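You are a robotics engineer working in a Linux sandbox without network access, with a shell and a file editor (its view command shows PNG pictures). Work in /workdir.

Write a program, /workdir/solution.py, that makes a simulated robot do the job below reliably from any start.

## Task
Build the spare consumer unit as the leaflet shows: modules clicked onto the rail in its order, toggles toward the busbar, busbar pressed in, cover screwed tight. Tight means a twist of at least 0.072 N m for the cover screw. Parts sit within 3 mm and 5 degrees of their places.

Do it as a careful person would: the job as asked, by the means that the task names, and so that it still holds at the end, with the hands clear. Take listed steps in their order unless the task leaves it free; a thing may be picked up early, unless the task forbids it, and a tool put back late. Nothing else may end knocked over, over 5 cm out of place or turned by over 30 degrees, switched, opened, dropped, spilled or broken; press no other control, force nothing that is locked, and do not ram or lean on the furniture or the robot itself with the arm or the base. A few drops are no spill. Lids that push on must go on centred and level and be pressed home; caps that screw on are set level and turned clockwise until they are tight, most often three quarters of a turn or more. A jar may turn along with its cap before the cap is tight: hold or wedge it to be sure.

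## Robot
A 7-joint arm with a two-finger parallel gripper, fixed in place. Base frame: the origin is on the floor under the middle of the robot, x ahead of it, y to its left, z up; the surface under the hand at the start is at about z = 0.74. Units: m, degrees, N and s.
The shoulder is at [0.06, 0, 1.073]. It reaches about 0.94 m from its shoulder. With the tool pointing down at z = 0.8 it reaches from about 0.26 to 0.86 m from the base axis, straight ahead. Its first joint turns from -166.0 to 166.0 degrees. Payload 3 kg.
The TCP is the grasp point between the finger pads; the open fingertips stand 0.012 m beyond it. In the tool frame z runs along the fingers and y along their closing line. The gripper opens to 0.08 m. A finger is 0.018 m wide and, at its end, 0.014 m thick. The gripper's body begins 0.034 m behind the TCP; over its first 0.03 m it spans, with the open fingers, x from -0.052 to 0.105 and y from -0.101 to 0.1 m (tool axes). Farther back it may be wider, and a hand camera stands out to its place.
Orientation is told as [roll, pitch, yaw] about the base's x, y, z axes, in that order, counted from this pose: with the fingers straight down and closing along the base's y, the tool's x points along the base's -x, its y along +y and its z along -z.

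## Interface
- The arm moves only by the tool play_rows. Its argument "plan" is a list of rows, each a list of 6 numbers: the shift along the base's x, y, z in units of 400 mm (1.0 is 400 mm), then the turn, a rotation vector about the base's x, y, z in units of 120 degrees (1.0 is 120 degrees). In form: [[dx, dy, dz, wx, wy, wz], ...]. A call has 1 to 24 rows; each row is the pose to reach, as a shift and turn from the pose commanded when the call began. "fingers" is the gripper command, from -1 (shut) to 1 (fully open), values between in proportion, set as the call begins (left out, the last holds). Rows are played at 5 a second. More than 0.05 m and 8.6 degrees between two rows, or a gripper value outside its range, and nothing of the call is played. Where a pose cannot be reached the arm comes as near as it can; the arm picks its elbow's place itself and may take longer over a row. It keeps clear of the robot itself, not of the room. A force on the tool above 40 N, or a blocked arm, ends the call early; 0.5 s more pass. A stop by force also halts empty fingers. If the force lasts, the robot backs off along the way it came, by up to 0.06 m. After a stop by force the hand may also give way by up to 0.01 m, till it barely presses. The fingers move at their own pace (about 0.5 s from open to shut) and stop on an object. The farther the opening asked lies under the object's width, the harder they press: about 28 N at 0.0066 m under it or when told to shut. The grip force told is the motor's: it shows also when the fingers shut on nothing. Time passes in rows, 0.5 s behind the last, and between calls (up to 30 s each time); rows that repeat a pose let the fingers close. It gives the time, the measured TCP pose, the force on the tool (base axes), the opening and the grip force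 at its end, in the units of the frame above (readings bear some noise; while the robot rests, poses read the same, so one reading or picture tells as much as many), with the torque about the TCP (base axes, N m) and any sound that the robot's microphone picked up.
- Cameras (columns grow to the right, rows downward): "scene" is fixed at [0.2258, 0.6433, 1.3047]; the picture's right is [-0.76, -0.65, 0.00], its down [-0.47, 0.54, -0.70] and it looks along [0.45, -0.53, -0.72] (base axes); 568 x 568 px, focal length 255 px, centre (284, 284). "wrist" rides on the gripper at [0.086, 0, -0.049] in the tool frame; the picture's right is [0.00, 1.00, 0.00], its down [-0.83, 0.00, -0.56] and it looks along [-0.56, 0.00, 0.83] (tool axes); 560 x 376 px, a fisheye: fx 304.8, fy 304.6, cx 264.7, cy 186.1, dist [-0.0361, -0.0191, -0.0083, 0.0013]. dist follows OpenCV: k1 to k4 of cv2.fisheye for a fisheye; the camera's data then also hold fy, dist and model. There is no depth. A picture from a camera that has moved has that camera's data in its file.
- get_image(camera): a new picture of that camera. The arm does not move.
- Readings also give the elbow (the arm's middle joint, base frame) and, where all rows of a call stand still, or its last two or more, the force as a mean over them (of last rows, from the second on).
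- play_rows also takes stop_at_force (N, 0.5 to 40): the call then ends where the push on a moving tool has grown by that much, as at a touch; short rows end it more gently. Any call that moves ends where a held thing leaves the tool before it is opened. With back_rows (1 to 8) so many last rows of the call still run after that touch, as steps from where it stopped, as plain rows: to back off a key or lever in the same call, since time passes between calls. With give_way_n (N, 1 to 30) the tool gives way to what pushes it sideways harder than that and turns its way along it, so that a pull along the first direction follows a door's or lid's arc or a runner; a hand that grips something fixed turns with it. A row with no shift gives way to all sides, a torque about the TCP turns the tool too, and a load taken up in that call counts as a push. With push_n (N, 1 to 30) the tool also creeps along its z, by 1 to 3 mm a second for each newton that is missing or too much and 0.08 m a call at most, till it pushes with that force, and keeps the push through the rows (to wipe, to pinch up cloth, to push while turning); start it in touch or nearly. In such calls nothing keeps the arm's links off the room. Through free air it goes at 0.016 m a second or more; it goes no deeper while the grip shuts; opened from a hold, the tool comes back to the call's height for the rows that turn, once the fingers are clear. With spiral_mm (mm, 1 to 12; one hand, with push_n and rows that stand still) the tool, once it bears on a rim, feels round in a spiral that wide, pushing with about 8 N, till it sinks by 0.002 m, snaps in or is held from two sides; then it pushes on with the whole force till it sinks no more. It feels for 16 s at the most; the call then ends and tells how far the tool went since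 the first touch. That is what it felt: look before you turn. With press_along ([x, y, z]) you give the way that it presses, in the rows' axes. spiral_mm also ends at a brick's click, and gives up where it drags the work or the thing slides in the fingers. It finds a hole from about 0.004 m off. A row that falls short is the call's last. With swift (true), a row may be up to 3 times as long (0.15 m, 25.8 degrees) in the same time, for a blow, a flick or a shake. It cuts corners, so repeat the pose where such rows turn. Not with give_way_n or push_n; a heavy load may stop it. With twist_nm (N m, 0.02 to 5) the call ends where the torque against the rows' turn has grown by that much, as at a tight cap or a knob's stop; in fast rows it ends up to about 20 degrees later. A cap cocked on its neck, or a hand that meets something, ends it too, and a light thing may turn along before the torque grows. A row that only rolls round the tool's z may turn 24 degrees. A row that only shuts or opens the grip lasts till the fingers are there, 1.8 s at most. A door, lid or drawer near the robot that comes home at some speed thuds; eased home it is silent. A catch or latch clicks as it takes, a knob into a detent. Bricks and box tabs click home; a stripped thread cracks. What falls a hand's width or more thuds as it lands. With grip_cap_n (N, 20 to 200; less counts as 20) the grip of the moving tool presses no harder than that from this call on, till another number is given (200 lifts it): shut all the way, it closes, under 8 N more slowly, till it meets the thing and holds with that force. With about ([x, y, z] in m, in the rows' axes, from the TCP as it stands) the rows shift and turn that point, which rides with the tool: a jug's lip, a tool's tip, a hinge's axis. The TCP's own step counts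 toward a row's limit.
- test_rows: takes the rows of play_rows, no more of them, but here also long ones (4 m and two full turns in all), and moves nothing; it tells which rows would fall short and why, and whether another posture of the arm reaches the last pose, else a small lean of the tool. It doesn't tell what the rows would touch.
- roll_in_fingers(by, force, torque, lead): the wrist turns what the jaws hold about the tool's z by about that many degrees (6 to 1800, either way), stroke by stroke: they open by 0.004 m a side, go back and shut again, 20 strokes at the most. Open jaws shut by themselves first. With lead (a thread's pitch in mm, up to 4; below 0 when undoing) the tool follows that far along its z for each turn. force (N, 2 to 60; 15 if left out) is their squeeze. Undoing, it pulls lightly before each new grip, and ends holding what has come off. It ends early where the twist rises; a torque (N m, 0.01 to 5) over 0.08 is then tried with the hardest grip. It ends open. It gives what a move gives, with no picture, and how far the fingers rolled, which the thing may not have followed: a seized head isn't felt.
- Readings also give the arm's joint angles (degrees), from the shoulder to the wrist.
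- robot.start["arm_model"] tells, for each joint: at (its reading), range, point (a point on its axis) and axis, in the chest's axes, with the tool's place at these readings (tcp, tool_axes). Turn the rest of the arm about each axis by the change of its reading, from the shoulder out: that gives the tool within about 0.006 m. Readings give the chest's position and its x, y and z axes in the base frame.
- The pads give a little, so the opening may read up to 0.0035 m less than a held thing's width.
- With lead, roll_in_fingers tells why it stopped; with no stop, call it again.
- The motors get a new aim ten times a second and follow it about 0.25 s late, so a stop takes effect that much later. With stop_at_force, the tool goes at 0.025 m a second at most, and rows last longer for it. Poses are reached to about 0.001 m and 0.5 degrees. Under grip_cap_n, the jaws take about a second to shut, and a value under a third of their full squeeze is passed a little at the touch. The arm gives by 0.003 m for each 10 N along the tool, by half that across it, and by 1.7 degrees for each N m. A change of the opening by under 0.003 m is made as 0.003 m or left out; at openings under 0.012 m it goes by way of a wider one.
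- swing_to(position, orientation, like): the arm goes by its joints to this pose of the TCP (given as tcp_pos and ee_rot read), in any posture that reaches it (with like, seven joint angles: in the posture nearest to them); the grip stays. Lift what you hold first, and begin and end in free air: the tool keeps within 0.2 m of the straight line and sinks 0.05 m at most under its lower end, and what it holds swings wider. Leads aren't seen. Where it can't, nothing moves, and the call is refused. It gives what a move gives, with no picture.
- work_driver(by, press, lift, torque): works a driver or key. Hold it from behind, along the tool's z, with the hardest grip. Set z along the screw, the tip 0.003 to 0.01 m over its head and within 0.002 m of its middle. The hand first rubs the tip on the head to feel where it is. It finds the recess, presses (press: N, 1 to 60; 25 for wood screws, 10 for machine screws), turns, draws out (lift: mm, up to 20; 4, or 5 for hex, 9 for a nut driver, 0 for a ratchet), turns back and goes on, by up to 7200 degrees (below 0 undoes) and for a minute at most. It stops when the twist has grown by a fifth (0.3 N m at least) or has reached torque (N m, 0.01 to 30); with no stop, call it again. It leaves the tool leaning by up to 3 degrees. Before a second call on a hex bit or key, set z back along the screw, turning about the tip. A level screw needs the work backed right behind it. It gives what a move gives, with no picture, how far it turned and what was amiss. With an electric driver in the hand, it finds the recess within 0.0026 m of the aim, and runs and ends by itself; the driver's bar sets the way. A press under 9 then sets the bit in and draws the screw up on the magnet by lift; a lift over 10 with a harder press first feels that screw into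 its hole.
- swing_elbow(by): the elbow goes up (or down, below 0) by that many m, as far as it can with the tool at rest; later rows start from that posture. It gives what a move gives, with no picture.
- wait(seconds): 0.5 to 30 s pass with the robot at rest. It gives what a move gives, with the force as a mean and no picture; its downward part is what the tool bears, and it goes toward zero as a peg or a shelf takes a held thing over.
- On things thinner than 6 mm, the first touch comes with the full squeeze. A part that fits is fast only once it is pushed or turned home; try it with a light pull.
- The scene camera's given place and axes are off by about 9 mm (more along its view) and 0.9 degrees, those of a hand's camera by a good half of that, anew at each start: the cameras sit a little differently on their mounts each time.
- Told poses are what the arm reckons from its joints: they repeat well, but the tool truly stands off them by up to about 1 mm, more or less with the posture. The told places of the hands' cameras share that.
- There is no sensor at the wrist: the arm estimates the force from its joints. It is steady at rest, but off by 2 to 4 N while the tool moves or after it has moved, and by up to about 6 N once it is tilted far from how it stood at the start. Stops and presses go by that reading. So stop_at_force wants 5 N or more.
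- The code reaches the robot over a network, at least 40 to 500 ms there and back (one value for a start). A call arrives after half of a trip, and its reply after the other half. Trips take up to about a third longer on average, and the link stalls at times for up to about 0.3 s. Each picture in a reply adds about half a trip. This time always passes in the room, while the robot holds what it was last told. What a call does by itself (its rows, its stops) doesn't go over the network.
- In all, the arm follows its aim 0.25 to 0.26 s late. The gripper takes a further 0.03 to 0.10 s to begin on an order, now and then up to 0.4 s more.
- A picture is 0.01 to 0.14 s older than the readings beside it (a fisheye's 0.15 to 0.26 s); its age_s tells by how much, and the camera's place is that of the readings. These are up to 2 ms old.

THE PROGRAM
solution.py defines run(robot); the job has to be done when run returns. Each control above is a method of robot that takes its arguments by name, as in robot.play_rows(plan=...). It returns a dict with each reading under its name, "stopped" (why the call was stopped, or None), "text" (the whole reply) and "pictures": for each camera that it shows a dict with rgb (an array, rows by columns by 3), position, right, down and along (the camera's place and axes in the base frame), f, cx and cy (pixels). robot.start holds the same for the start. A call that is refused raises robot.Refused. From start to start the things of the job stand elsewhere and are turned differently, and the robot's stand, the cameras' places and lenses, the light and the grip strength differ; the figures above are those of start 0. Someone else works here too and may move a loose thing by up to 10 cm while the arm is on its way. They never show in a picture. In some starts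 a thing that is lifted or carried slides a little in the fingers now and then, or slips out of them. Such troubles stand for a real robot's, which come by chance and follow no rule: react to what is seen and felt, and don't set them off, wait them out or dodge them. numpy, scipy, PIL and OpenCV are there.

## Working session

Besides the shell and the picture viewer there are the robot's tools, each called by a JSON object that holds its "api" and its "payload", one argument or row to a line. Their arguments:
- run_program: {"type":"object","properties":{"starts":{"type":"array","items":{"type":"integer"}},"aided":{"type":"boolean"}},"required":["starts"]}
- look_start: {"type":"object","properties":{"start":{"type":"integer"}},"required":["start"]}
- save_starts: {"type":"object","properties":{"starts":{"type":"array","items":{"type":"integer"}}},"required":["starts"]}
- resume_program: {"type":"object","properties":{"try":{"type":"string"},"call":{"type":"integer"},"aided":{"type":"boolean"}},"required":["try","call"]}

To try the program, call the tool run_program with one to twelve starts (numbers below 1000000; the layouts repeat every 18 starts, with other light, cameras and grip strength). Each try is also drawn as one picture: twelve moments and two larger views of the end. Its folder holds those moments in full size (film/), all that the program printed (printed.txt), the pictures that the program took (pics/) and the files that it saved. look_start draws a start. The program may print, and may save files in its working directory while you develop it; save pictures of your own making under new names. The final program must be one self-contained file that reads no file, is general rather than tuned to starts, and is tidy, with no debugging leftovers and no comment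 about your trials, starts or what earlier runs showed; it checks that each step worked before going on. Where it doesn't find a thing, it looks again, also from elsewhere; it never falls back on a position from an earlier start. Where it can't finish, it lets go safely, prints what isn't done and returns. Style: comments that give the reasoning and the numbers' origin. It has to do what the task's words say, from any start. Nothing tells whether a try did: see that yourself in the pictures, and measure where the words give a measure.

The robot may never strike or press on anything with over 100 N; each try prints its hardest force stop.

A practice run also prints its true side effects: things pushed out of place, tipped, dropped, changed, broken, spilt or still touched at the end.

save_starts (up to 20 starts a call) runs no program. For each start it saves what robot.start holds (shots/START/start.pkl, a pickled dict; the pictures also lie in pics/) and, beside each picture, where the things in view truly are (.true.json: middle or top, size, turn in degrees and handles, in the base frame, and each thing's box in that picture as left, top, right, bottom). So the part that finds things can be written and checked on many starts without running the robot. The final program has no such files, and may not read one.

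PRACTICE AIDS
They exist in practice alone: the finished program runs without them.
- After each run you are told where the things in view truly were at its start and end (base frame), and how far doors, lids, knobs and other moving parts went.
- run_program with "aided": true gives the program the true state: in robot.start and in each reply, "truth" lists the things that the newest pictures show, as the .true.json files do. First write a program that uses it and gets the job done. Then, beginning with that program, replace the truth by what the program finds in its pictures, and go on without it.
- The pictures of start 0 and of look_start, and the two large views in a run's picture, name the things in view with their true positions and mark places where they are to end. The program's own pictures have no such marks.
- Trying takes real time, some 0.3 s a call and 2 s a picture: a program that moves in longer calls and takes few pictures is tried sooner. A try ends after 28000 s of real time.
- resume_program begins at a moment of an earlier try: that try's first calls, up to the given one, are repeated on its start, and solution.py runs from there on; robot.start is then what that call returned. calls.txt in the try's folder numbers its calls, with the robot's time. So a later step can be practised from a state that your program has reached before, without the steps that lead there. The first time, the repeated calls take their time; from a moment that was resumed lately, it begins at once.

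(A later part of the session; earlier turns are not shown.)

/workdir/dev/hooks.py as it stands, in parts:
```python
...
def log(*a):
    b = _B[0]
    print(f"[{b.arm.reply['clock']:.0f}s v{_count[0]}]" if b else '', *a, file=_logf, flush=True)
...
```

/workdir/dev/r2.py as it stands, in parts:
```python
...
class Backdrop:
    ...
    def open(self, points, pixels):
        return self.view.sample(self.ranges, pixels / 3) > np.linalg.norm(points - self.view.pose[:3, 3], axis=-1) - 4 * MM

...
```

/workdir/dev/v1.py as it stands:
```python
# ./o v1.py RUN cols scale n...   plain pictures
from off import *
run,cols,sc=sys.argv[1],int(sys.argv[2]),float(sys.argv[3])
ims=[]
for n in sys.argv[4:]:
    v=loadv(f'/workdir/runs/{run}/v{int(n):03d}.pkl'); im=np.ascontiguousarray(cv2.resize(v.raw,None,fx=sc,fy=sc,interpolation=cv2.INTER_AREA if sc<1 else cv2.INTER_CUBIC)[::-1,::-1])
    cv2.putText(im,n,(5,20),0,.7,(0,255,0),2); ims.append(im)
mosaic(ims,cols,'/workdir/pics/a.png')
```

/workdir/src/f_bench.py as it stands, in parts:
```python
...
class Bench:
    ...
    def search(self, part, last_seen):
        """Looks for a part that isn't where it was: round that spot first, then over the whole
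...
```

View /workdir/pics/a.png

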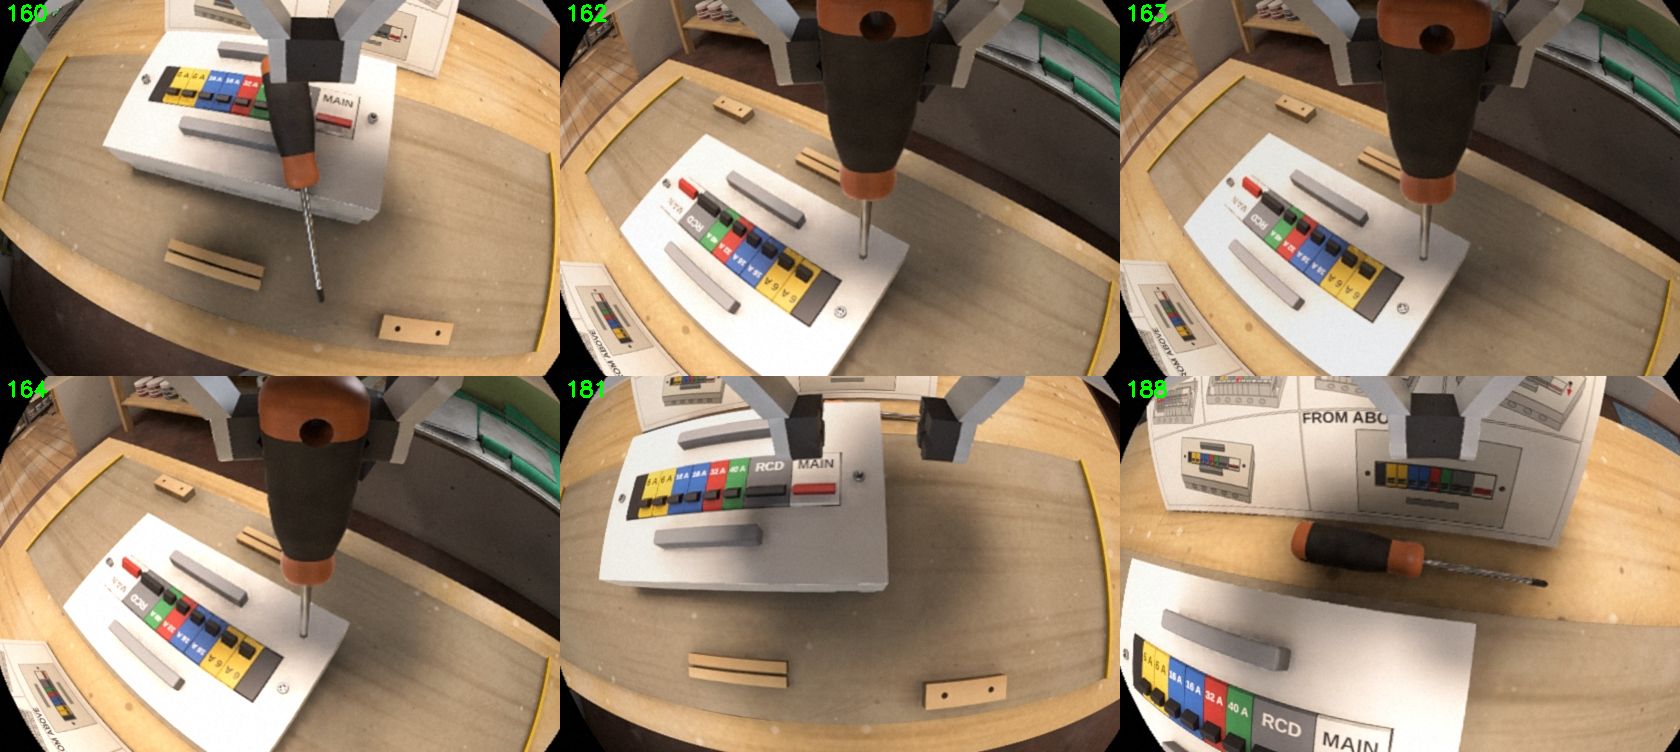

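```bash
cd /workdir && W=170 ./lg 040_start25 0 4000 "sighting|  measure|  feel|roll|land|tip|lowered|take True|inspect|align|posture|screw [0-9]|find |  test|out of reach" | head -150
```

```text
[179s v28] move screw (-111.5,-37.9,3.7) up[-0.09, 0.98, 0.16] yaw146.4 (-111.9,-36.8,14.6) y56 p-0 -> (-160.0,-300.0,3.7) yaw150.0 (-159.6,-299.4,14.6) y60 p0 w8 cost 4.
[223s v31] move main switch (15.0,260.2,37.6) yaw0.1 (15.0,262.2,58.4) y90 p-0 -> (0.0,-81.0,44.1) yaw-0.0 (0.0,-79.0,64.9) y90 p0 w45 cost 0.0 FINAL
[268s v34]     ! heard: snap F [ 0.5  0.2 14.7] w 0.0448 q 
[269s v34]   press True (0.5,-80.7,6.4) yaw0.0 F [-0.1  1.1 -0.2]
[273s v34] DONE mount_module main switch catches 1
[277s v35] move safety switch (15.1,330.1,37.6) yaw0.3 (15.1,332.1,60.0) y90 p-12 -> (-0.1,-44.8,44.2) yaw0.0 (-0.1,-42.8,66.5) y90 p-12 w45 cost 0.1 FINAL
[322s v38]     ! heard: snap F [ 0.4  2.4 16.9] w 0.0448 q 
[323s v38]   press True (0.7,-44.8,6.1) up[0.01, 0.0, 1.0] yaw0.2 F [ 2.2  5.7 -0.5]
[328s v38] DONE mount_module safety switch catches 2
[331s v39] move green breaker (-114.9,294.9,37.6) yaw0.2 (-114.9,296.9,58.4) y90 p-0 -> (-0.0,-17.9,44.2) yaw0.0 (-0.0,-15.9,64.9) y90 p0 w45 cost 0.0 FINAL
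[377s v42]     ! heard: snap F [-0.5 -0.6 18.6] w 0.0448 q 
[378s v42]   press True (0.4,-17.9,6.3) yaw-0.9 F [-0.6  1.  -0.2]
[382s v42] DONE mount_module green breaker catches 3
[385s v43] move red breaker (15.1,189.9,37.6) yaw0.1 (15.1,191.9,58.4) y90 p0 -> (-0.1,-0.1,44.2) yaw-0.1 (-0.1,1.9,64.9) y90 p0 w45 cost 0.0 FINAL
[428s v46]     ! heard: snap F [ 1.2 -3.9 16. ] w 0.0448 q 
[430s v46]   press True (0.7,-0.2,6.6) yaw-0.2 F [ 1.6 -0.9  0.5]
[433s v46] DONE mount_module red breaker catches 4
[437s v47] move blue breaker (-115.1,195.0,37.6) yaw0.1 (-115.2,197.0,58.4) y90 p0 -> (-0.1,18.2,44.2) yaw-0.1 (-0.1,20.2,64.9) y90 p0 w45 cost 0.0 FINAL
[477s v50]     ! heard: snap F [ 1.1 -4.6 16.1] w 0.0448 q 
[478s v50]   press True (0.6,18.3,6.4) yaw-0.3 F [ 2.2 -1.1  0.4]
[482s v50] DONE mount_module blue breaker catches 5
[486s v51] move blue breaker (-115.1,385.1,37.6) yaw0.3 (-115.1,387.1,58.4) y90 p-0 -> (-0.0,36.5,44.2) yaw-0.1 (-0.0,38.5,64.9) y90 p0 w45 cost 0.0 FINAL
[519s v54] mount_module TROUBLE the blue breaker met something on its way to the rail
[519s v54] mount_next TROUBLE the blue breaker met something on its way to the rail
[539s v54] freed
[542s v55] move blue breaker (-116.2,385.4,37.6) yaw0.4 (-116.2,387.4,60.0) y90 p-12 -> (-0.2,36.4,44.2) yaw-0.1 (-0.2,38.4,66.5) y90 p-12 w45 cost 0.1 FINAL
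[548s v56] take False w 0.0567
[548s v56] move blue breaker (-116.1,378.2,37.6) yaw-0.0 (-116.1,380.2,60.0) y90 p-12 -> (-0.2,36.4,44.2) yaw-0.1 (-0.2,38.4,66.5) y90 p-12 w45 cost 0.1 FINAL
[576s v59]     ! heard: pop F [-2.8  1.3 -0.6] w 0.0448 q [22.6, 45.6, 42.5, 108.5, -21.1, 33.1, -62.9]
[580s v59]     ! heard: pop, pop, pop, pop F [-4.3  3.5 -0.2] w 0.0448 q [22.1, 45.8, 42.5, 108.6, -21.2, 32.8, -63.7]
[582s v59]     ! heard: snap, snap F [-3.6  3.4 -2. ] w 0.0448 q 
[665s v59] mount_module TROUBLE the blue breaker doesn't click onto the rail
[665s v59] mount_next TROUBLE the blue breaker doesn't click onto the rail
[685s v59] freed
[693s v60] move blue breaker (-1.0,210.9,37.6) yaw90.0 (-3.0,210.9,60.0) y-0 p12 -> (0.0,36.7,44.2) yaw-0.2 (0.0,38.7,66.5) y-90 p12 w45 cost 0.1 FINAL
[746s v63]   press False (0.9,38.1,6.5) up[0.01, -0.0, 1.0] yaw0.1 F [-1.   0.9 -0.8]
[770s v63]   press False (0.9,37.7,6.3) yaw-0.2 F [-0.5 -0.2 -0.7]
[788s v63]   press False (0.6,38.5,6.3) yaw-0.1 F [-0.1 -0.8  4.4]
[811s v63]   press False (1.4,38.6,6.4) up[0.01, 0.0, 1.0] yaw-0.0 F [-1.   0.8  0.6]
[826s v63]     ! heard: snap F [-0.8 -2.5 14.7] w 0.0448 q 
[827s v63]   press True (1.0,34.7,6.5) up[0.01, 0.0, 1.0] yaw0.3 F [-0.3  3.7 -1.1]
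[831s v63] DONE mount_module blue breaker catches 3
[852s v65]   touch -0.2
[863s v65]   press False (9.8,33.9,86.6) y90 p-0 F [-1.7 -0.6 -0.5]
[874s v65]   touch 1.0
[880s v65]     ! heard: snap F [-0.3 -2.9 18.8] w 0.0 q 
[882s v65]   press True (8.9,16.6,86.7) y90 p-0 F [ 1.4  2.  -0.3]
[892s v65]   touch 0.1
[903s v65]   press False (9.3,-1.3,86.9) y90 p-0 F [ 0.3 -0.1  0.5]
[914s v65]   touch 0.3
[924s v65]   press False (9.8,-19.0,87.1) y90 p-0 F [-1.4 -0.5  0.3]
[935s v65]   touch 1.0
[940s v65]     ! heard: snap F [-3.4 -2.2 14.7] w 0.0 q 
[942s v65]     ! heard: pop F [-2.8 -1.1  1.5] w 0.0 q [30.0, 37.4, 30.1, 107.6, -26.7, 42.2, -59.6]
[942s v65]   press True (10.2,-46.4,86.5) y90 p-0 F [-2.8 -1.1  1.5]
[943s v65]     ! heard: snap F [-0.6 -0.1 -1.6] w 0.0 q 
[952s v65]   touch 1.1
[956s v65]     ! heard: snap F [-3.9 -2.2 14.4] w 0.0 q 
[958s v65]   press True (9.8,-81.9,86.6) y90 p0 F [-0.7 -0.7  0.7]
[963s v66] move yellow breaker (-114.4,245.1,37.6) yaw0.2 (-114.4,247.1,58.4) y90 p-0 -> (0.4,52.6,44.2) yaw0.1 (0.3,54.6,64.9) y90 p-0 w45 cost 0.0 FINAL
[1008s v69]     ! heard: snap F [-1.  -2.  16.5] w 0.0448 q 
[1009s v69]   press True (0.7,53.1,6.4) yaw0.0 F [-0.6  0.  -0.2]
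[1013s v69] DONE mount_module yellow breaker catches 7
[1017s v70] move yellow breaker (15.6,390.1,37.6) yaw0.2 (15.6,390.1,61.3) y90 p-35 -> (-20.0,240.0,37.7) yaw-60.0 (-20.0,240.0,61.3) y30 p-35 w45 cost 4.4 
[1058s v74] move yellow breaker (-21.6,239.5,37.6) yaw-60.6 (-19.9,240.5,58.4) y29 p0 -> (0.2,71.0,44.2) yaw0.1 (0.2,73.0,64.9) y90 p-0 w45 cost 0.0 FINAL
[1101s v77]     ! heard: snap F [-0.9 -2.3 16.4] w 0.0448 q 
[1102s v77]   press True (0.9,70.6,6.4) yaw0.4 F [-1.3 -0.3 -0.8]
[1106s v77] DONE mount_module yellow breaker catches 8
[1110s v78] move blank module (-114.5,340.3,34.0) yaw0.2 (-114.5,342.3,58.4) y90 p-0 -> (0.1,88.7,40.5) yaw0.1 (0.1,90.7,64.9) y90 p-0 w45 cost 0.0 FINAL
[1154s v81]     ! heard: snap, pop F [-0.1 -2.2 16.6] w 0.0444 q 
[1156s v81]     ! heard: snap F [-0.6 -0.1  0.2] w 0.0444 q 
[1156s v81]   press True (0.8,89.1,6.2) yaw-0.2 F [-0.6 -0.1  0.2]
[1159s v81] DONE mount_module blank module catches 9
[1164s v82] move busbar (-168.8,-126.5,4.2) up[-1.0, 0.0, -0.0] yaw-20.1 (-174.5,-142.2,14.6) y70 p-12 -> (-203.4,350.0,-0.6) up[-0.47, -0.0, 0.88] yaw-0.0 (-204.8,350.0,
[1213s v86] move busbar (-203.3,350.2,-0.6) up[-0.47, 0.0, 0.88] yaw0.0 (-204.4,350.2,18.4) y0 p3 -> (-35.1,7.8,54.7) yaw0.0 (-44.9,7.8,71.0) y0 p-25 w28 cost 0.3 FINAL
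[1219s v87] take False w 0.0399
[1219s v87] move busbar (-203.3,350.4,-0.9) up[-0.54, 0.0, 0.84] yaw0.2 (-202.7,350.3,18.2) y0 p8 -> (-35.1,7.8,54.7) yaw0.0 (-44.9,7.8,71.0) y0 p-25 w28 cost 0.3 FINAL
[1238s v90] mount_busbar TROUBLE the unit isn't where it was
[1238s v90] mount_next TROUBLE the unit isn't where it was
[1259s v90] freed
[1263s v91] move busbar (-204.2,351.8,-0.9) up[-0.54, 0.0, 0.84] yaw0.2 (-203.6,351.7,18.2) y-180 p-8 -> (-35.1,7.8,54.7) yaw0.0 (-44.9,7.8,71.0) y-180 p25 w28 cost 0.3 F
[1321s v94]   touch 1.2
[1329s v94]     ! heard: snap, pop F [-3.1 -2.2 20. ] w 0.0 q 
[1330s v94]     ! heard: pop F [-1.3 -0.7 -0.6] w 0.0 q [69.2, 29.6, -4.8, 115.8, 4.1, 34.3, 16.6]
[1330s v94]   press True (-35.5,7.2,80.1) y0 p-0 F [-1.3 -0.7 -0.6]
[1332s v94]     ! heard: snap F [-0.9  0.2 -1.1] w 0.0 q 
[1332s v94] DONE mount_busbar busbar catches 9
[1344s v94]   touch -0.0
[1355s v94]   press False (8.8,88.7,87.0) y90 p-0 F [-1.  -0.4  1.4]
[1365s v94]   touch -0.3
[1377s v94]   press False (9.0,70.4,86.5) y90 p-0 F [ 0.5  3.2 -0.5]
[1388s v94]   touch -0.3
[1400s v94]   press False (9.2,52.5,86.5) y90 p-0 F [-1.  -0.4 -0.2]
[1411s v94]   touch -0.1
[1422s v94]   press False (9.7,34.8,86.7) y90 p0 F [-0.9 -0.7  0.3]
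[1432s v94]   touch -0.2
[1444s v94]   press False (9.2,17.3,86.8) y90 p-0 F [-0.8  0.6 -0.9]
[1455s v94]   touch 0.3
[1467s v94]   press False (9.4,-1.7,87.3) y90 p-0 F [-0.1  2.3 -0.5]
[1478s v94]   touch -0.0
[1489s v94]   press False (9.6,-18.9,86.8) y90 p-0 F [0.  0.  0.1]
[1499s v94]   touch -0.1
[1510s v94]   press False (9.5,-46.3,86.7) y90 p-0 F [ 1.6  2.8 -0.7]
[1521s v94]   touch -0.1
[1532s v94]   press False (9.8,-82.4,86.7) y90 p-0 F [-0.8  0.1  0.6]
[1546s v94]   touch 0.2
[1562s v94]   press False (-33.9,7.4,80.1) y0 p-1 F [-0.9 -0.2 -0.2]
[1572s v96] move cover (11.3,-287.6,25.7) yaw-0.1 (57.3,-287.6,52.5) y90 p-0 -> (0.9,-0.9,61.0) yaw0.1 (46.9,-0.8,87.8) y90 p-0 w11 cost 0.0 FINAL
[1707s v99]     ! heard: pop F [ 0.7 -1.7 -3.6] w 0.0115 q [45.5, 40.6, 18.5, 95.3, -15.9, 46.9, -64.4]
[1709s v99]     ! heard: snap F [-2.5 -2.1 -2.4] w 0.0115 q 
[1773s v99]     ! heard: pop F [-7.4 -4.9 -4.9] w 0.0115 q [45.0, 40.8, 19.0, 95.4, -16.9, 46.8, -63.9]
[1775s v99]     ! heard: snap F [-2.9 -2.3 -0.8] w 0.0115 q 
[1836s v99] mount_cover TROUBLE the cover doesn't go on
[1836s v99] mount_next TROUBLE the cover doesn't go on
[1854s v99] freed
[1863s v101] move cover (9.6,-287.9,25.7) yaw0.2 (-36.4,-288.1,52.5) y90 p0 -> (0.7,-0.9,61.0) yaw0.1 (-45.3,-1.0,87.8) y90 p-0 w11 cost 1.0 FINAL
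[1908s v104]   press False (0.8,-0.9,35.9) yaw0.1 F [-0.4 -0.1 -2.9]
[1911s v104] DONE mount_cover cover catches 9
[1926s v107] move screw (-161.5,-299.1,3.7) yaw153.2 (-161.1,-298.5,14.6) y63 p0 -> (-50.0,-370.0,3.7) yaw180.0 (-50.0,-369.3,14.6) y90 p-0 w8 cost 8.5 
[1974s v112] move screw (-50.1,-370.9,3.7) yaw-179.4 (-50.2,-360.5,15.9) y91 p50 -> (0.6,112.1,76.0) yaw-39.9 (7.2,120.1,88.2) y-130 p-31 w8 cost 4.2 FINAL
[2018s v114]   peck [0. 0.] (3.6, 1.5, 0.7)
[2072s v118]   touch 0.3
[2074s v118] DONE set_screw screw catches 9
[2098s v122] move screw (-188.6,-333.8,3.7) yaw108.4 (-176.2,-329.7,14.6) y18 p0 -> (-50.0,-370.0,3.7) yaw180.0 (-50.0,-356.9,14.6) y90 p-0 w8 cost 6.7 
[2151s v127] move screw (-50.8,-370.1,3.7) yaw178.6 (-50.5,-359.6,15.9) y89 p50 -> (0.3,-114.9,76.0) yaw-134.9 (7.6,-122.2,88.2) y135 p-31 w8 cost 2.4 FINAL
[2294s v129] freed
[2315s v132] move screw (-136.9,371.5,3.7) yaw-94.8 (-147.3,372.4,15.9) y175 p50 -> (0.2,-113.4,76.0) yaw-144.9 (6.1,-121.9,88.2) y125 p-31 w8 cost 1.4 FINAL
[2363s v134]   peck [ 0.8 -1.1] (3.6, 1.5, 0.7)
[2391s v136]   touch 0.5
[2393s v136] DONE set_screw screw catches 9
[2398s v137] move screwdriver (-113.9,-294.8,11.8) up[0.0, 1.0, 0.05] yaw179.4 (-113.1,-218.9,16.7) y89 p30 -> (-169.8,-69.7,61.8) up[-0.0, 0.84, 0.54] yaw180.0 (-169.8,-
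[2432s v138] DONE driver pivot 0.0315 (-169.4,-167.8,184.2) y90 p-1
[2433s v138] DONE driver take 0.0315 (-169.6,-158.3,234.4) y90 p0
[2716s v139] DONE driver tighten 0.0315 (0.2,114.1,277.1) y-39 p0
[3028s v141] DONE driver tighten 0.0311 (-1.9,-114.8,280.0) y53 p1
[3044s v141] DONE driver pivot 0.0315 (-113.7,-215.9,21.6) y90 p29
[3052s v141] DONE driver put_back 0.0444 (-113.9,-216.9,69.1) y90 p29
[3057s v142] DONE return (-111.3,-296.3,11.8) up[0.0, 1.0, 0.05] yaw178.8 home (-113.9,-294.6,11.5) up[0.0, 1.0, 0.07] yaw179.9
```

```bash
cd /workdir && W=190 ./lg 040_start30 380 720 "sighting" | grep -v "^ " | tail -50; grep -l "gauge TROUBLE stopped" runs/0[23]*/log.txt | head; grep -h "gauge TROUBLE" runs/0[23]*/log.txt | cut -c1-120 | head -20
```

```text
[488s v64] tumbled yellow breaker 0.24 (-22.5,331.3,88.6) up[-0.18, 0.53, -0.83] yaw175.9
[521s v65] move green breaker (-115.1,295.4,37.6) yaw0.3 (-115.1,297.4,58.4) y90 p-0 -> (-0.2,-17.9,44.1) yaw0.0 (-0.2,-15.9,64.9) y90 p-0 w45 cost 0.0 FINAL
[526s v66]   measure green breaker 2 0.56 (-115.1,295.5,37.6) yaw0.2
[526s v66]   measure green breaker 2 0.27 (-115.1,295.4,37.6) yaw-179.8
[530s v66]   feel False (-115.2,297.8,58.2) y90 p0 F [1.4 2.  1. ]
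[534s v66]   lowered (-115.1,295.5,37.6) yaw0.2 (-115.5,297.6,58.7) y90 p-0
[537s v67] take True w 0.0449
[542s v68] inspect [0. 0. 0.] [0. 0. 0.]
[542s v68]   align (0.1,0.4,-0.0) yaw-0.0
[547s v68]   feel False (0.5,-15.4,20.2) up[0.0, -0.01, 1.0] yaw-0.1 F [1.1 0.9 0.6]
[555s v68]   feel True (0.5,-16.7,7.8) yaw0.0 F [0.6 1.1 2.1]
[562s v68]     ! heard: snap F [-0.5  0.  19.6] w 0.0449 q 
[563s v68]   press True (0.3,-17.1,6.7) yaw0.0 F [1.9 1.5 2.6]
[566s v68] DONE mount_module green breaker catches 3
[570s v69] move red breaker (14.9,190.4,37.6) yaw0.2 (14.9,192.4,58.4) y90 p-0 -> (0.1,0.4,44.1) yaw-0.0 (0.1,2.4,64.9) y90 p-0 w45 cost 0.0 FINAL
[575s v70]   measure red breaker 2 0.64 (15.0,190.6,37.7) yaw0.1
[575s v70]   measure red breaker 2 0.12 (15.0,190.6,37.7) yaw-179.9
[579s v70]   feel False (14.8,192.6,59.3) y90 p-0 F [-1.4  1.3  0.9]
[583s v70]   lowered (15.0,190.6,37.7) yaw0.1 (15.3,193.5,59.2) y90 p-0
[586s v71] take True w 0.0449
[590s v72] inspect [-0.  0. -0.] [0. 0. 0.]
[590s v72]   align (0.3,0.5,-0.0) yaw-0.0
[595s v72]   feel False (1.0,4.0,20.8) up[0.01, 0.0, 1.0] yaw0.0 F [0.2 1.4 1.7]
[604s v72]   feel True (0.8,0.6,7.8) yaw-0.4 F [-0.3  0.3  1.2]
[610s v72]     ! heard: snap F [-4.7 -2.7 19.6] w 0.0449 q 
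[611s v72]   press True (0.7,0.3,6.6) yaw-0.4 F [-0.7 -0.1  1. ]
[614s v72] DONE mount_module red breaker catches 4
[618s v73] move blue breaker (-114.9,195.4,37.6) yaw0.1 (-114.9,197.4,58.4) y90 p0 -> (0.3,18.5,44.1) yaw-0.0 (0.3,20.5,64.9) y90 p-0 w45 cost 0.0 FINAL
[623s v74]   measure blue breaker 2 0.62 (-114.9,195.4,37.7) yaw-0.0
[623s v74]   measure blue breaker 2 0.23 (-114.9,195.4,37.7) yaw180.0
[627s v74]   feel False (-115.3,198.3,58.2) y90 p-0 F [0.3 0.8 2.3]
[630s v74]   lowered (-114.9,195.4,37.7) yaw-0.0 (-115.0,197.9,58.4) y90 p-0
[634s v75] take True w 0.0449
[638s v76] inspect [0. 0. 0.] [0. 0. 0.]
[638s v76]   align (0.3,0.3,-0.0) yaw-0.0
[643s v76]   feel False (0.3,21.6,20.6) yaw0.0 F [-0.5  1.   0. ]
[648s v76]   feel True (0.2,19.1,7.8) yaw0.0 F [0.  1.8 0.6]
[654s v76]     ! heard: snap, pop F [-0.3  1.  17.1] w 0.0449 q 
[656s v76]     ! heard: snap F [0.6 1.8 1.1] w 0.0449 q 
[656s v76]   press True (0.5,19.1,6.8) yaw0.0 F [0.6 1.8 1.1]
[659s v76] DONE mount_module blue breaker catches 5
[663s v77]   measure yellow breaker 1 0.16 (-114.9,245.1,37.6) yaw-0.1
[663s v77] gone ['yellow breaker']
[684s v82] gone ['busbar']
[684s v82] find yellow breaker 0.48 (-115.1,245.1,37.6) yaw0.3
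[684s v82] tumbled yellow breaker 0.48 (-115.1,245.1,37.6) yaw0.3
[684s v82] find yellow breaker 0.11 (15.0,390.2,37.6) yaw0.3
[684s v82] tumbled yellow breaker 0.17 (6.8,375.7,35.5) up[0.26, -0.48, -0.84] yaw-12.5
[684s v82] Traceback (most recent call last):
[716s v82] freed
```

```bash
cd /workdir && W=170 ./lg 040_start25 484 745 "  measure|posture|  test|out of reach" | head -70; ./o v1.py 040_start25 3 1 53 54 58 59 63 65
```

```text
[486s v51] move blue breaker (-115.1,385.1,37.6) yaw0.3 (-115.1,387.1,58.4) y90 p-0 -> (-0.0,36.5,44.2) yaw-0.1 (-0.0,38.5,64.9) y90 p0 w45 cost 0.0 FINAL
[496s v52]   feel False (-115.3,387.8,57.8) y90 p0 F [-0.6  0.  -0.6]
[500s v52]   lowered (-115.0,385.1,37.6) yaw0.1 (-114.9,387.3,58.5) y90 p0
[502s v53]   sighting [0.6 0.7 1.1] [0.1 6.  0.5]
[504s v53] take True w 0.0448
[509s v54]   sighting [-0.4  0.4  0.1] [-0.2  0.2  0. ]
[509s v54] inspect [-0.9 -0.2 -1.1] [-0.3 -5.8 -0.5]
[509s v54]   align (-0.2,0.4,0.0) yaw-0.1
[519s v54]   feel True (0.5,39.8,74.3) yaw0.6 F [-0.7  0.5  1.3]
[519s v54] mount_module TROUBLE the blue breaker met something on its way to the rail
[519s v54] mount_next TROUBLE the blue breaker met something on its way to the rail
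[533s v54]   feel True (-115.5,385.2,1.1) yaw0.4 F [-0.9 -0.2  0.5]
[539s v54] freed
[542s v55] move blue breaker (-116.2,385.4,37.6) yaw0.4 (-116.2,387.4,60.0) y90 p-12 -> (-0.2,36.4,44.2) yaw-0.1 (-0.2,38.4,66.5) y90 p-12 w45 cost 0.1 FINAL
[548s v56] take False w 0.0567
[548s v56] move blue breaker (-116.1,378.2,37.6) yaw-0.0 (-116.1,380.2,60.0) y90 p-12 -> (-0.2,36.4,44.2) yaw-0.1 (-0.2,38.4,66.5) y90 p-12 w45 cost 0.1 FINAL
[558s v57]   feel False (-116.1,380.4,60.4) y90 p-12 F [-1.1  1.   0.8]
[561s v57]   lowered (-116.1,378.2,37.7) yaw-0.0 (-116.1,380.5,60.0) y90 p-12
[563s v58]   sighting [ 5.1 -0.3  1.4] [-0.2 -5.9  0.1]
[565s v58] take True w 0.0448
[570s v59]   sighting [-0.2  0.5 -0.3] [-0.1 -0.1  0.3]
[570s v59] inspect [-5.3  0.8 -1.2] [0.1 5.8 0.1]
[570s v59]   align (-0.1,0.7,0.0) yaw-0.2
[576s v59]     ! heard: pop F [-2.8  1.3 -0.6] w 0.0448 q [22.6, 45.6, 42.5, 108.5, -21.1, 33.1, -62.9]
[576s v59]   feel False (0.4,39.9,20.9) yaw-0.1 F [-2.8  1.3 -0.6]
[580s v59]     ! heard: pop, pop, pop, pop F [-4.3  3.5 -0.2] w 0.0448 q [22.1, 45.8, 42.5, 108.6, -21.2, 32.8, -63.7]
[582s v59]     ! heard: snap, snap F [-3.6  3.4 -2. ] w 0.0448 q 
[584s v59]   feel True (0.5,35.6,14.5) yaw-0.0 F [-4.9  4.6 -1.5]
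[593s v59]   feel True (-0.2,36.8,10.3) yaw-0.0 F [-1.1  1.4  0.5]
[599s v59]   feel True (-0.1,37.4,10.3) yaw-0.1 F [-1.4  0.7  0.5]
[606s v59]   feel True (0.4,37.4,13.6) yaw-0.1 F [-2.  1.  0.]
[616s v59]   feel True (-0.2,37.4,10.3) yaw-0.3 F [-3.9  0.1  0.5]
[625s v59]   feel True (0.1,38.7,10.5) up[-0.01, 0.0, 1.0] yaw-0.2 F [-1.6 -1.1  0.6]
[634s v59]   feel True (-0.3,35.4,10.1) up[0.0, -0.01, 1.0] yaw-0.3 F [-1.9  1.7  1.2]
[647s v59]   feel True (0.1,37.6,10.4) yaw0.3 F [-2.6 -1.8  0.7]
[656s v59]   feel True (-0.5,37.0,10.3) yaw-0.3 F [0.2 3.4 0. ]
[665s v59]   feel True (3.2,37.5,15.0) yaw-0.3 F [-0.5  0.9  0.3]
[665s v59] mount_module TROUBLE the blue breaker doesn't click onto the rail
[665s v59] mount_next TROUBLE the blue breaker doesn't click onto the rail
[679s v59]   feel True (0.9,210.2,3.9) yaw90.0 F [-1.8  0.  -0.1]
[685s v59] freed
[693s v60] move blue breaker (-1.0,210.9,37.6) yaw90.0 (-3.0,210.9,60.0) y-0 p12 -> (0.0,36.7,44.2) yaw-0.2 (0.0,38.7,66.5) y-90 p12 w45 cost 0.1 FINAL
[702s v61]   feel False (-2.6,210.7,60.2) y-0 p12 F [-0.4  0.8 -1.1]
[706s v61]   lowered (-0.9,210.9,37.6) yaw89.9 (-3.1,210.9,59.5) y-0 p12
[708s v62]   sighting [-0.6  1.   0. ] [ 0.6  0.3 -0.2]
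[710s v62] take True w 0.0448
[716s v63]   sighting [-0.3  0.1 -0.2] [1.1 0.4 0.1]
[716s v63] inspect [ 0.  0. -0.] [0. 0. 0.]
[716s v63]   align (-0.0,1.2,0.0) yaw0.1
[721s v63]   feel False (0.2,40.3,21.3) up[0.01, -0.0, 1.0] yaw0.2 F [-1.2  0.  -1.7]
[731s v63]   feel True (0.3,38.2,6.7) yaw0.3 F [-1.8  0.6 -0.2]
```

View /workdir/pics/a.png

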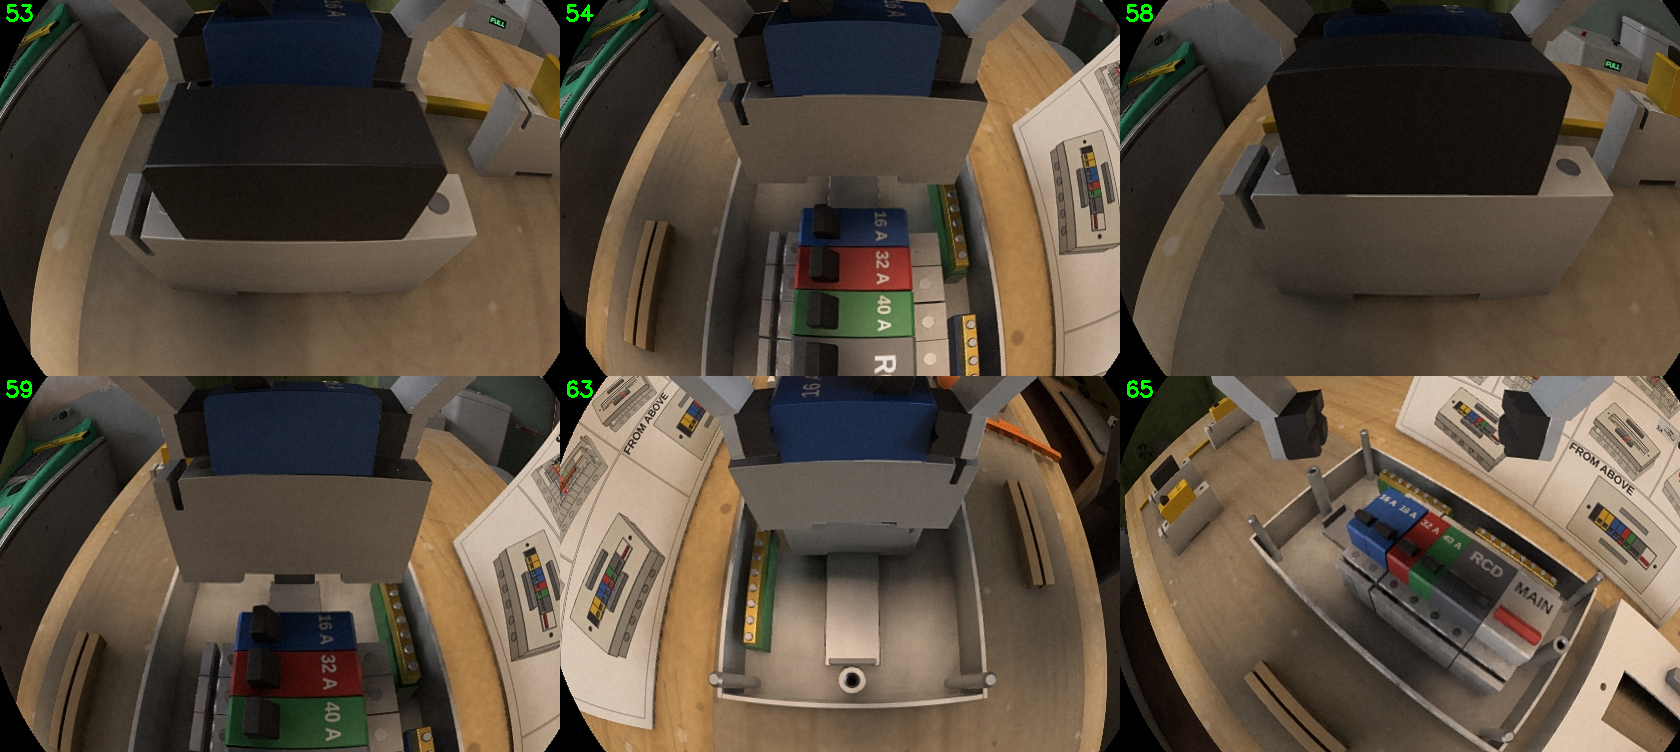

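```bash
cd /workdir && cat > dev/s1.py <<'E'
import re,glob,numpy as np,collections
refs=collections.defaultdict(list); ins=[]
for f in sorted(glob.glob('/workdir/runs/0[34]*/log.txt')):
    L=open(f).read().split('\n'); name=None; st=0
    for i,l in enumerate(L):
        m=re.search(r'\] move ([a-z ]+) \(',l)
        if m: name=m.group(1)
        if 'lowered' in l: st=1
        m=re.search(r'sighting \[(.*?)\] \[(.*?)\]',l)
        if m:
            v=np.array((m.group(1)+' '+m.group(2)).split(),float)
            if st==1:
                kind='module' if name not in('cover','busbar') else name
                refs[kind].append(v); st=2; ref=v
                if abs(v[4])>2 or np.hypot(v[0],v[2])>3: print('REF',f.split('/')[-2],l[:14],name,v, [x[14:90] for x in L[i+1:i+6] if 'sighting' in x or 'inspect' in x])
for k,v in refs.items():
    v=np.array(v); print(k,len(v),np.percentile(np.abs(v),[50,90,97],axis=0).round(1).tolist())
E
python3 dev/s1.py | cut -c1-220; grep -H "heard {" runs/0[234]*/printed.txt | python3 -c "
import sys,re
for l in sys.stdin:
    m=re.search(r\"'snap': (\d+), 'pop': (\d+)\",l)
    if m: print(l.split('/')[1][:13], int(m.group(1))-int(m.group(2)), m.group(2), end='; ')
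"
```

```text
REF 038_start1 [145s v26]   s safety switch [ -3.6   0.5 -11.9   0.1   6.    0.6] []
REF 039_start0 [526s v55]   s green breaker [-8.   1.2  4.   1.7  2.4  0.4] ['ighting [0.5 0.8 1.3] [1.5 3.4 1.1]', 'pect [ 8.5 -0.3 -2.9] [-0.2  1.   0.7]']
REF 039_start0 [789s v79]   s blue breaker [ 0.5  0.  -0.3 -0.2 -2.1  0.3] []
REF 039_start1 [368s v50]   s green breaker [-1.6  0.7  1.2  0.9  4.   0.4] ['ighting [-0.3  0.5 -0.3] [ 0.7  0.  -0.2]', 'pect [ 1.3 -0.2 -1.3] [-0.3 -3.9 -0.6]']
REF 039_start1 [712s v82]   s yellow breaker [ 0.5  0.8  1.   0.   5.5 -0. ] ['ighting [-3.1 -0.1  1.7] [0.5 7.4 0.5]', 'pect [-3.7 -0.9  0.7] [0.5 1.9 0.5]']
REF 039_start1 [964s v101]    busbar [-3.  -0.   0.8 -0.2  7.4  0.2] ['sighting [-1.8  0.   0. ] [-0.4  4.6  0.2]', 'spect [0. 0. 0.] [0. 0. 0.]']
REF 039_start2 [1192s v135]   busbar [ 2.2  0.7 -0.5  0.  -4.5 -0.5] []
REF 039_start2 [1337s v152]   busbar [ 1.5  0.7 -1.   0.  -2.1 -0.2] [' sighting [ 0.3  0.3 -0.4] [ 0.1  1.  -0.2]', 'nspect [0. 0. 0.] [0. 0. 0.]']
REF 039_start2 [1376s v157]   busbar [ 1.9  0.5 -0.3 -0.2 -4.2 -0.5] [' sighting [-2.2  0.8  0.7] [ 0.1  5.4 -0.1]', 'nspect [-0.  0.  0.] [0. 0. 0.]']
REF 039_start6 [811s v98]   s busbar [ 1.7 -0.1 -0.7 -0.1 -2.8 -0.1] ['ighting [ 1.1  0.2 -0.5] [ 0.  -3.4  0.1]', 'pect [0. 0. 0.] [0. 0. 0.]']
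REF 039_start6 [984s v121]    busbar [ 2.   0.1 -0.  -0.  -2.6  0.1] ['sighting [0.8 0.2 0. ] [ 0.1 -3.   0.2]', 'spect [0. 0. 0.] [0. 0. 0.]']
REF 039_start6 [1025s v126]   busbar [ 1.6  0.2 -0.6 -0.5 -4.3 -0.5] [' sighting [-0.5  0.1 -0. ] [-0.1 -0.1 -0.1]', 'nspect [0. 0. 0.] [0. 0. 0.]']
REF 040_start19 [632s v81]   s busbar [-1.2 -0.  -0.9  0.   3.8  0.1] ['ighting [-0.2 -0.2 -0.7] [-0.1  0.7  0.1]', 'pect [-0.  0.  0.] [0. 0. 0.]']
REF 040_start25 [502s v53]   s blue breaker [0.6 0.7 1.1 0.1 6.  0.5] ['ighting [-0.4  0.4  0.1] [-0.2  0.2  0. ]', 'pect [-0.9 -0.2 -1.1] [-0.3 -5.8 -0.5]']
REF 040_start25 [563s v58]   s blue breaker [ 5.1 -0.3  1.4 -0.2 -5.9  0.1] ['ighting [-0.2  0.5 -0.3] [-0.1 -0.1  0.3]', 'pect [-5.3  0.8 -1.2] [0.1 5.8 0.1]']
REF 040_start25 [1231s v89]    busbar [-1.2  0.6  0.2  0.   3.  -0.3] ['sighting [-0.9  0.4  2. ] [ 0.1  4.5 -0.2]', 'spect [ 0.2 -0.2  1.7] [0.1 1.5 0. ]']
REF 040_start32 [688s v84]   s busbar [ 0.9  0.3 -0.6 -0.1 -2.7 -0.1] ['ighting [ 0.4 -0.1 -0.7] [ 0.  -2.4 -0. ]', 'pect [0. 0. 0.] [0. 0. 0.]']
REF 040_start34 [789s v96]   s busbar [ 3.  -0.3 -1.3  0.3 -6.5  0.2] ['ighting [-1.1  0.2  0.1] [0.1 2.1 0. ]', 'pect [0. 0. 0.] [0. 0. 0.]']
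REF 040_start62 [754s v92]   s busbar [ 1.   1.   0.2  0.3 -2.1 -0.5] ['ighting [0.  0.9 0. ] [ 0.5 -1.  -0.4]', 'pect [0. 0. 0.] [0. 0. 0.]']
REF 040_start62 [780s v96]   s busbar [-1.1  1.1  0.2  0.3  3.   0.3] ['ighting [-2.3  0.8  0.1] [0.3 4.4 0.4]', 'pect [-0.  0.  0.] [0. 0. 0.]']
REF 040_start62 [819s v101]    busbar [-0.1  0.1  0.2  0.6 -3.2 -0.1] ['sighting [-0.3 -0.6  0.4] [-0.2 -1.1 -0.6]', 'spect [0. 0. 0.] [0. 0. 0.]']
module 206 [[0.6, 0.3, 0.2, 0.2, 0.4, 0.2], [1.2, 0.7, 0.6, 0.6, 1.0, 0.7], [1.6, 0.9, 1.0, 0.8, 2.1, 0.9]]
busbar 31 [[0.5, 0.3, 0.4, 0.2, 1.7, 0.2], [2.0, 0.7, 1.2, 0.6, 4.3, 0.5], [3.0, 1.1, 1.3, 1.7, 6.6, 0.7]]
cover 16 [[0.8, 0.2, 0.1, 0.4, 0.1, 0.1], [1.4, 0.6, 0.4, 0.6, 0.2, 0.4], [1.6, 0.8, 0.5, 0.7, 0.3, 0.4]]
034_start36 10 0; 034_start38 0 0; 034_start41 10 0; 034_start44 10 4; 034_start45 10 2; 034_start47 10 5; 034_start53 7 5; 035_start38 0 0; 035_start44 0 0; 035_start47 0 0; 035_start53 0 0; 035_start55 7 0; 035_start57 0 0; 035_start60 9 0; 036_start38 9 0; 036_start44 10 1; 036_start47 10 0; 036_start53 10 1; 036_start55 10 2; 036_start57 9 0; 036_start60 9 0; 039_start0 5 1; 039_start1 10 7; 039_start13 10 1; 039_start2 10 3; 039_start6 10 0; 039_start7 10 3; 040_start19 10 1; 040_start25 9 11; 040_start30 5 1; 040_start32 10 0; 040_start34 10 2; 040_start39 10 2; 040_start62 10 1; 
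```

```bash
cd /workdir && W=150 ./lg 040_start25 1565 1912 "  measure|posture|  test|out of reach" | head -70; W=150 ./lg 040_start25 1230 1240 "xxx"; ./o v1.py 040_start25 3 1 90 95 98 99 103 104
```

```text
[1568s v95]   align (0.9,-0.9,0.0) yaw0.1
[1572s v96] move cover (11.3,-287.6,25.7) yaw-0.1 (57.3,-287.6,52.5) y90 p-0 -> (0.9,-0.9,61.0) yaw0.1 (46.9,-0.8,87.8) y90 p-0 w11 cost 0.0 FINAL
[1585s v97]   feel False (57.7,-287.8,52.5) y90 p-0 F [-0.7  0.5 -0.8]
[1589s v97]   lowered (11.3,-287.6,25.7) yaw-0.1 (57.2,-287.2,51.8) y90 p-0
[1591s v98]   sighting [-0.9  0.6  0.1] [-0.2  0.   0.2]
[1593s v98] take True w 0.0115
[1597s v99]   sighting [-1.   0.2  0.5] [-0.3 -0.   0.2]
[1597s v99] inspect [0. 0. 0.] [0. 0. 0.]
[1603s v99]   feel False (1.2,-1.8,44.4) yaw0.1 F [-0.1 -1.  -1.7]
[1611s v99]   feel True (0.7,-1.2,40.7) yaw0.1 F [-0.8 -0.8 -0.7]
[1620s v99]   feel True (0.9,-1.3,40.6) yaw0.0 F [ 1.6  3.7 -2. ]
[1628s v99]   feel True (0.5,-0.9,40.7) yaw0.0 F [ 2.6  4.4 -1.5]
[1637s v99]   feel True (1.1,-0.4,40.7) up[-0.01, 0.0, 1.0] yaw0.0 F [ 0.8 -1.2 -1.5]
[1645s v99]   feel True (1.6,-1.6,40.3) yaw0.1 F [-0.6 -0.3  0.4]
[1654s v99]   feel True (0.5,-1.6,40.5) yaw0.1 F [2.3 1.9 1.3]
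[1662s v99]   feel True (0.1,-0.4,41.7) up[-0.01, -0.0, 1.0] yaw0.1 F [ 5.9  0.6 -2.1]
[1671s v99]   feel True (1.3,-1.5,40.4) yaw0.1 F [-0.8 -2.1  1.6]
[1679s v99]   feel True (1.6,-0.4,41.0) up[-0.01, 0.0, 1.0] yaw0.1 F [ 1.7 -3.  -0.6]
[1688s v99]   feel True (0.3,-1.8,41.1) up[-0.01, -0.0, 1.0] yaw0.0 F [ 0.7  0.2 -1.7]
[1696s v99]   feel True (1.4,-2.1,41.6) yaw0.1 F [-1.8  3.8 -2.3]
[1705s v99]   feel True (1.1,-0.0,41.3) yaw0.1 F [ 3.3 -1.9 -2.9]
[1707s v99]     ! heard: pop F [ 0.7 -1.7 -3.6] w 0.0115 q [45.5, 40.6, 18.5, 95.3, -15.9, 46.9, -64.4]
[1709s v99]     ! heard: snap F [-2.5 -2.1 -2.4] w 0.0115 q 
[1713s v99]   feel True (1.9,-1.5,40.5) yaw0.1 F [-1.1 -0.3 -1.4]
[1722s v99]   feel True (0.2,-1.9,42.3) yaw0.1 F [ 4.1  7.9 -3.2]
[1734s v99]   feel True (0.5,-0.4,40.9) up[-0.01, -0.0, 1.0] yaw0.0 F [ 0.7 -2.5 -1.2]
[1743s v99]   feel True (0.2,-1.9,40.8) up[-0.01, -0.0, 1.0] yaw0.1 F [-0.6  3.7 -1.8]
[1752s v99]   feel True (0.0,-0.3,40.8) up[-0.01, 0.01, 1.0] yaw0.0 F [ 3.9  1.2 -3.6]
[1760s v99]   feel True (1.5,-1.8,40.7) yaw0.2 F [-6.1 -1.4 -0.9]
[1769s v99]   feel True (1.6,-0.2,41.9) yaw0.1 F [-2.4 -8.3 -0.2]
[1773s v99]     ! heard: pop F [-7.4 -4.9 -4.9] w 0.0115 q [45.0, 40.8, 19.0, 95.4, -16.9, 46.8, -63.9]
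[1775s v99]     ! heard: snap F [-2.9 -2.3 -0.8] w 0.0115 q 
[1781s v99]   feel True (4.3,-1.4,41.8) yaw-0.1 F [-5.7 -5.3  1. ]
[1790s v99]   feel True (2.0,-0.2,40.9) up[-0.0, 0.01, 1.0] yaw0.2 F [-1.1 -0.5 -1.1]
[1803s v99]   feel True (0.4,-1.2,41.2) up[-0.01, 0.0, 1.0] yaw0.0 F [-0.6 -0.2 -1.5]
[1815s v99]   feel True (0.2,-0.6,40.9) yaw0.1 F [-0.7 -0.1  2. ]
[1823s v99]   feel True (1.8,-1.8,41.7) up[0.0, 0.01, 1.0] yaw0.1 F [-6.5 -1.5 -2.5]
[1836s v99]   feel True (1.8,-0.1,40.7) up[-0.0, 0.01, 1.0] yaw0.1 F [-1.8 -4.5  0.1]
[1836s v99] mount_cover TROUBLE the cover doesn't go on
[1836s v99] mount_next TROUBLE the cover doesn't go on
[1848s v99]   feel True (9.8,-288.1,5.1) yaw0.3 F [-1.   0.3 -2.8]
[1854s v99] freed
[1858s v100]   align (0.7,-0.9,0.0) yaw0.1
[1863s v101] move cover (9.6,-287.9,25.7) yaw0.2 (-36.4,-288.1,52.5) y90 p0 -> (0.7,-0.9,61.0) yaw0.1 (-45.3,-1.0,87.8) y90 p-0 w11 cost 1.0 FINAL
[1875s v102]   feel False (-36.2,-288.7,52.8) y90 p0 F [-1.5  0.6 -1.1]
[1879s v102]   lowered (9.6,-287.9,25.7) yaw0.2 (-36.3,-287.6,52.3) y90 p0
[1881s v103]   sighting [-0.6  0.9  0.3] [0.3 0.1 0.1]
[1883s v103] take True w 0.0115
[1888s v104]   sighting [-0.4  0.5  0.1] [0.3 0.2 0.3]
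[1888s v104] inspect [-0.  0. -0.] [0. 0. 0.]
[1893s v104]   feel False (1.3,-1.1,45.9) yaw-0.4 F [-1.8 -0.8 -3.6]
[1901s v104]   feel True (0.6,-1.0,35.7) yaw0.1 F [-1.5 -0.8  1.4]
[1908s v104]   press False (0.8,-0.9,35.9) yaw0.1 F [-0.4 -0.1 -2.9]
[1911s v104] DONE mount_cover cover catches 9
[1231s v89]   sighting [-1.2  0.6  0.2] [ 0.   3.  -0.3]
[1233s v89] take True w 0.0269
[1238s v90]   sighting [-0.9  0.4  2. ] [ 0.1  4.5 -0.2]
[1238s v90] inspect [ 0.2 -0.2  1.7] [0.1 1.5 0. ]
[1238s v90] align TROUBLE the unit isn't where it was
[1238s v90] mount_busbar TROUBLE the unit isn't where it was
[1238s v90] mount_next TROUBLE the unit isn't where it was
```

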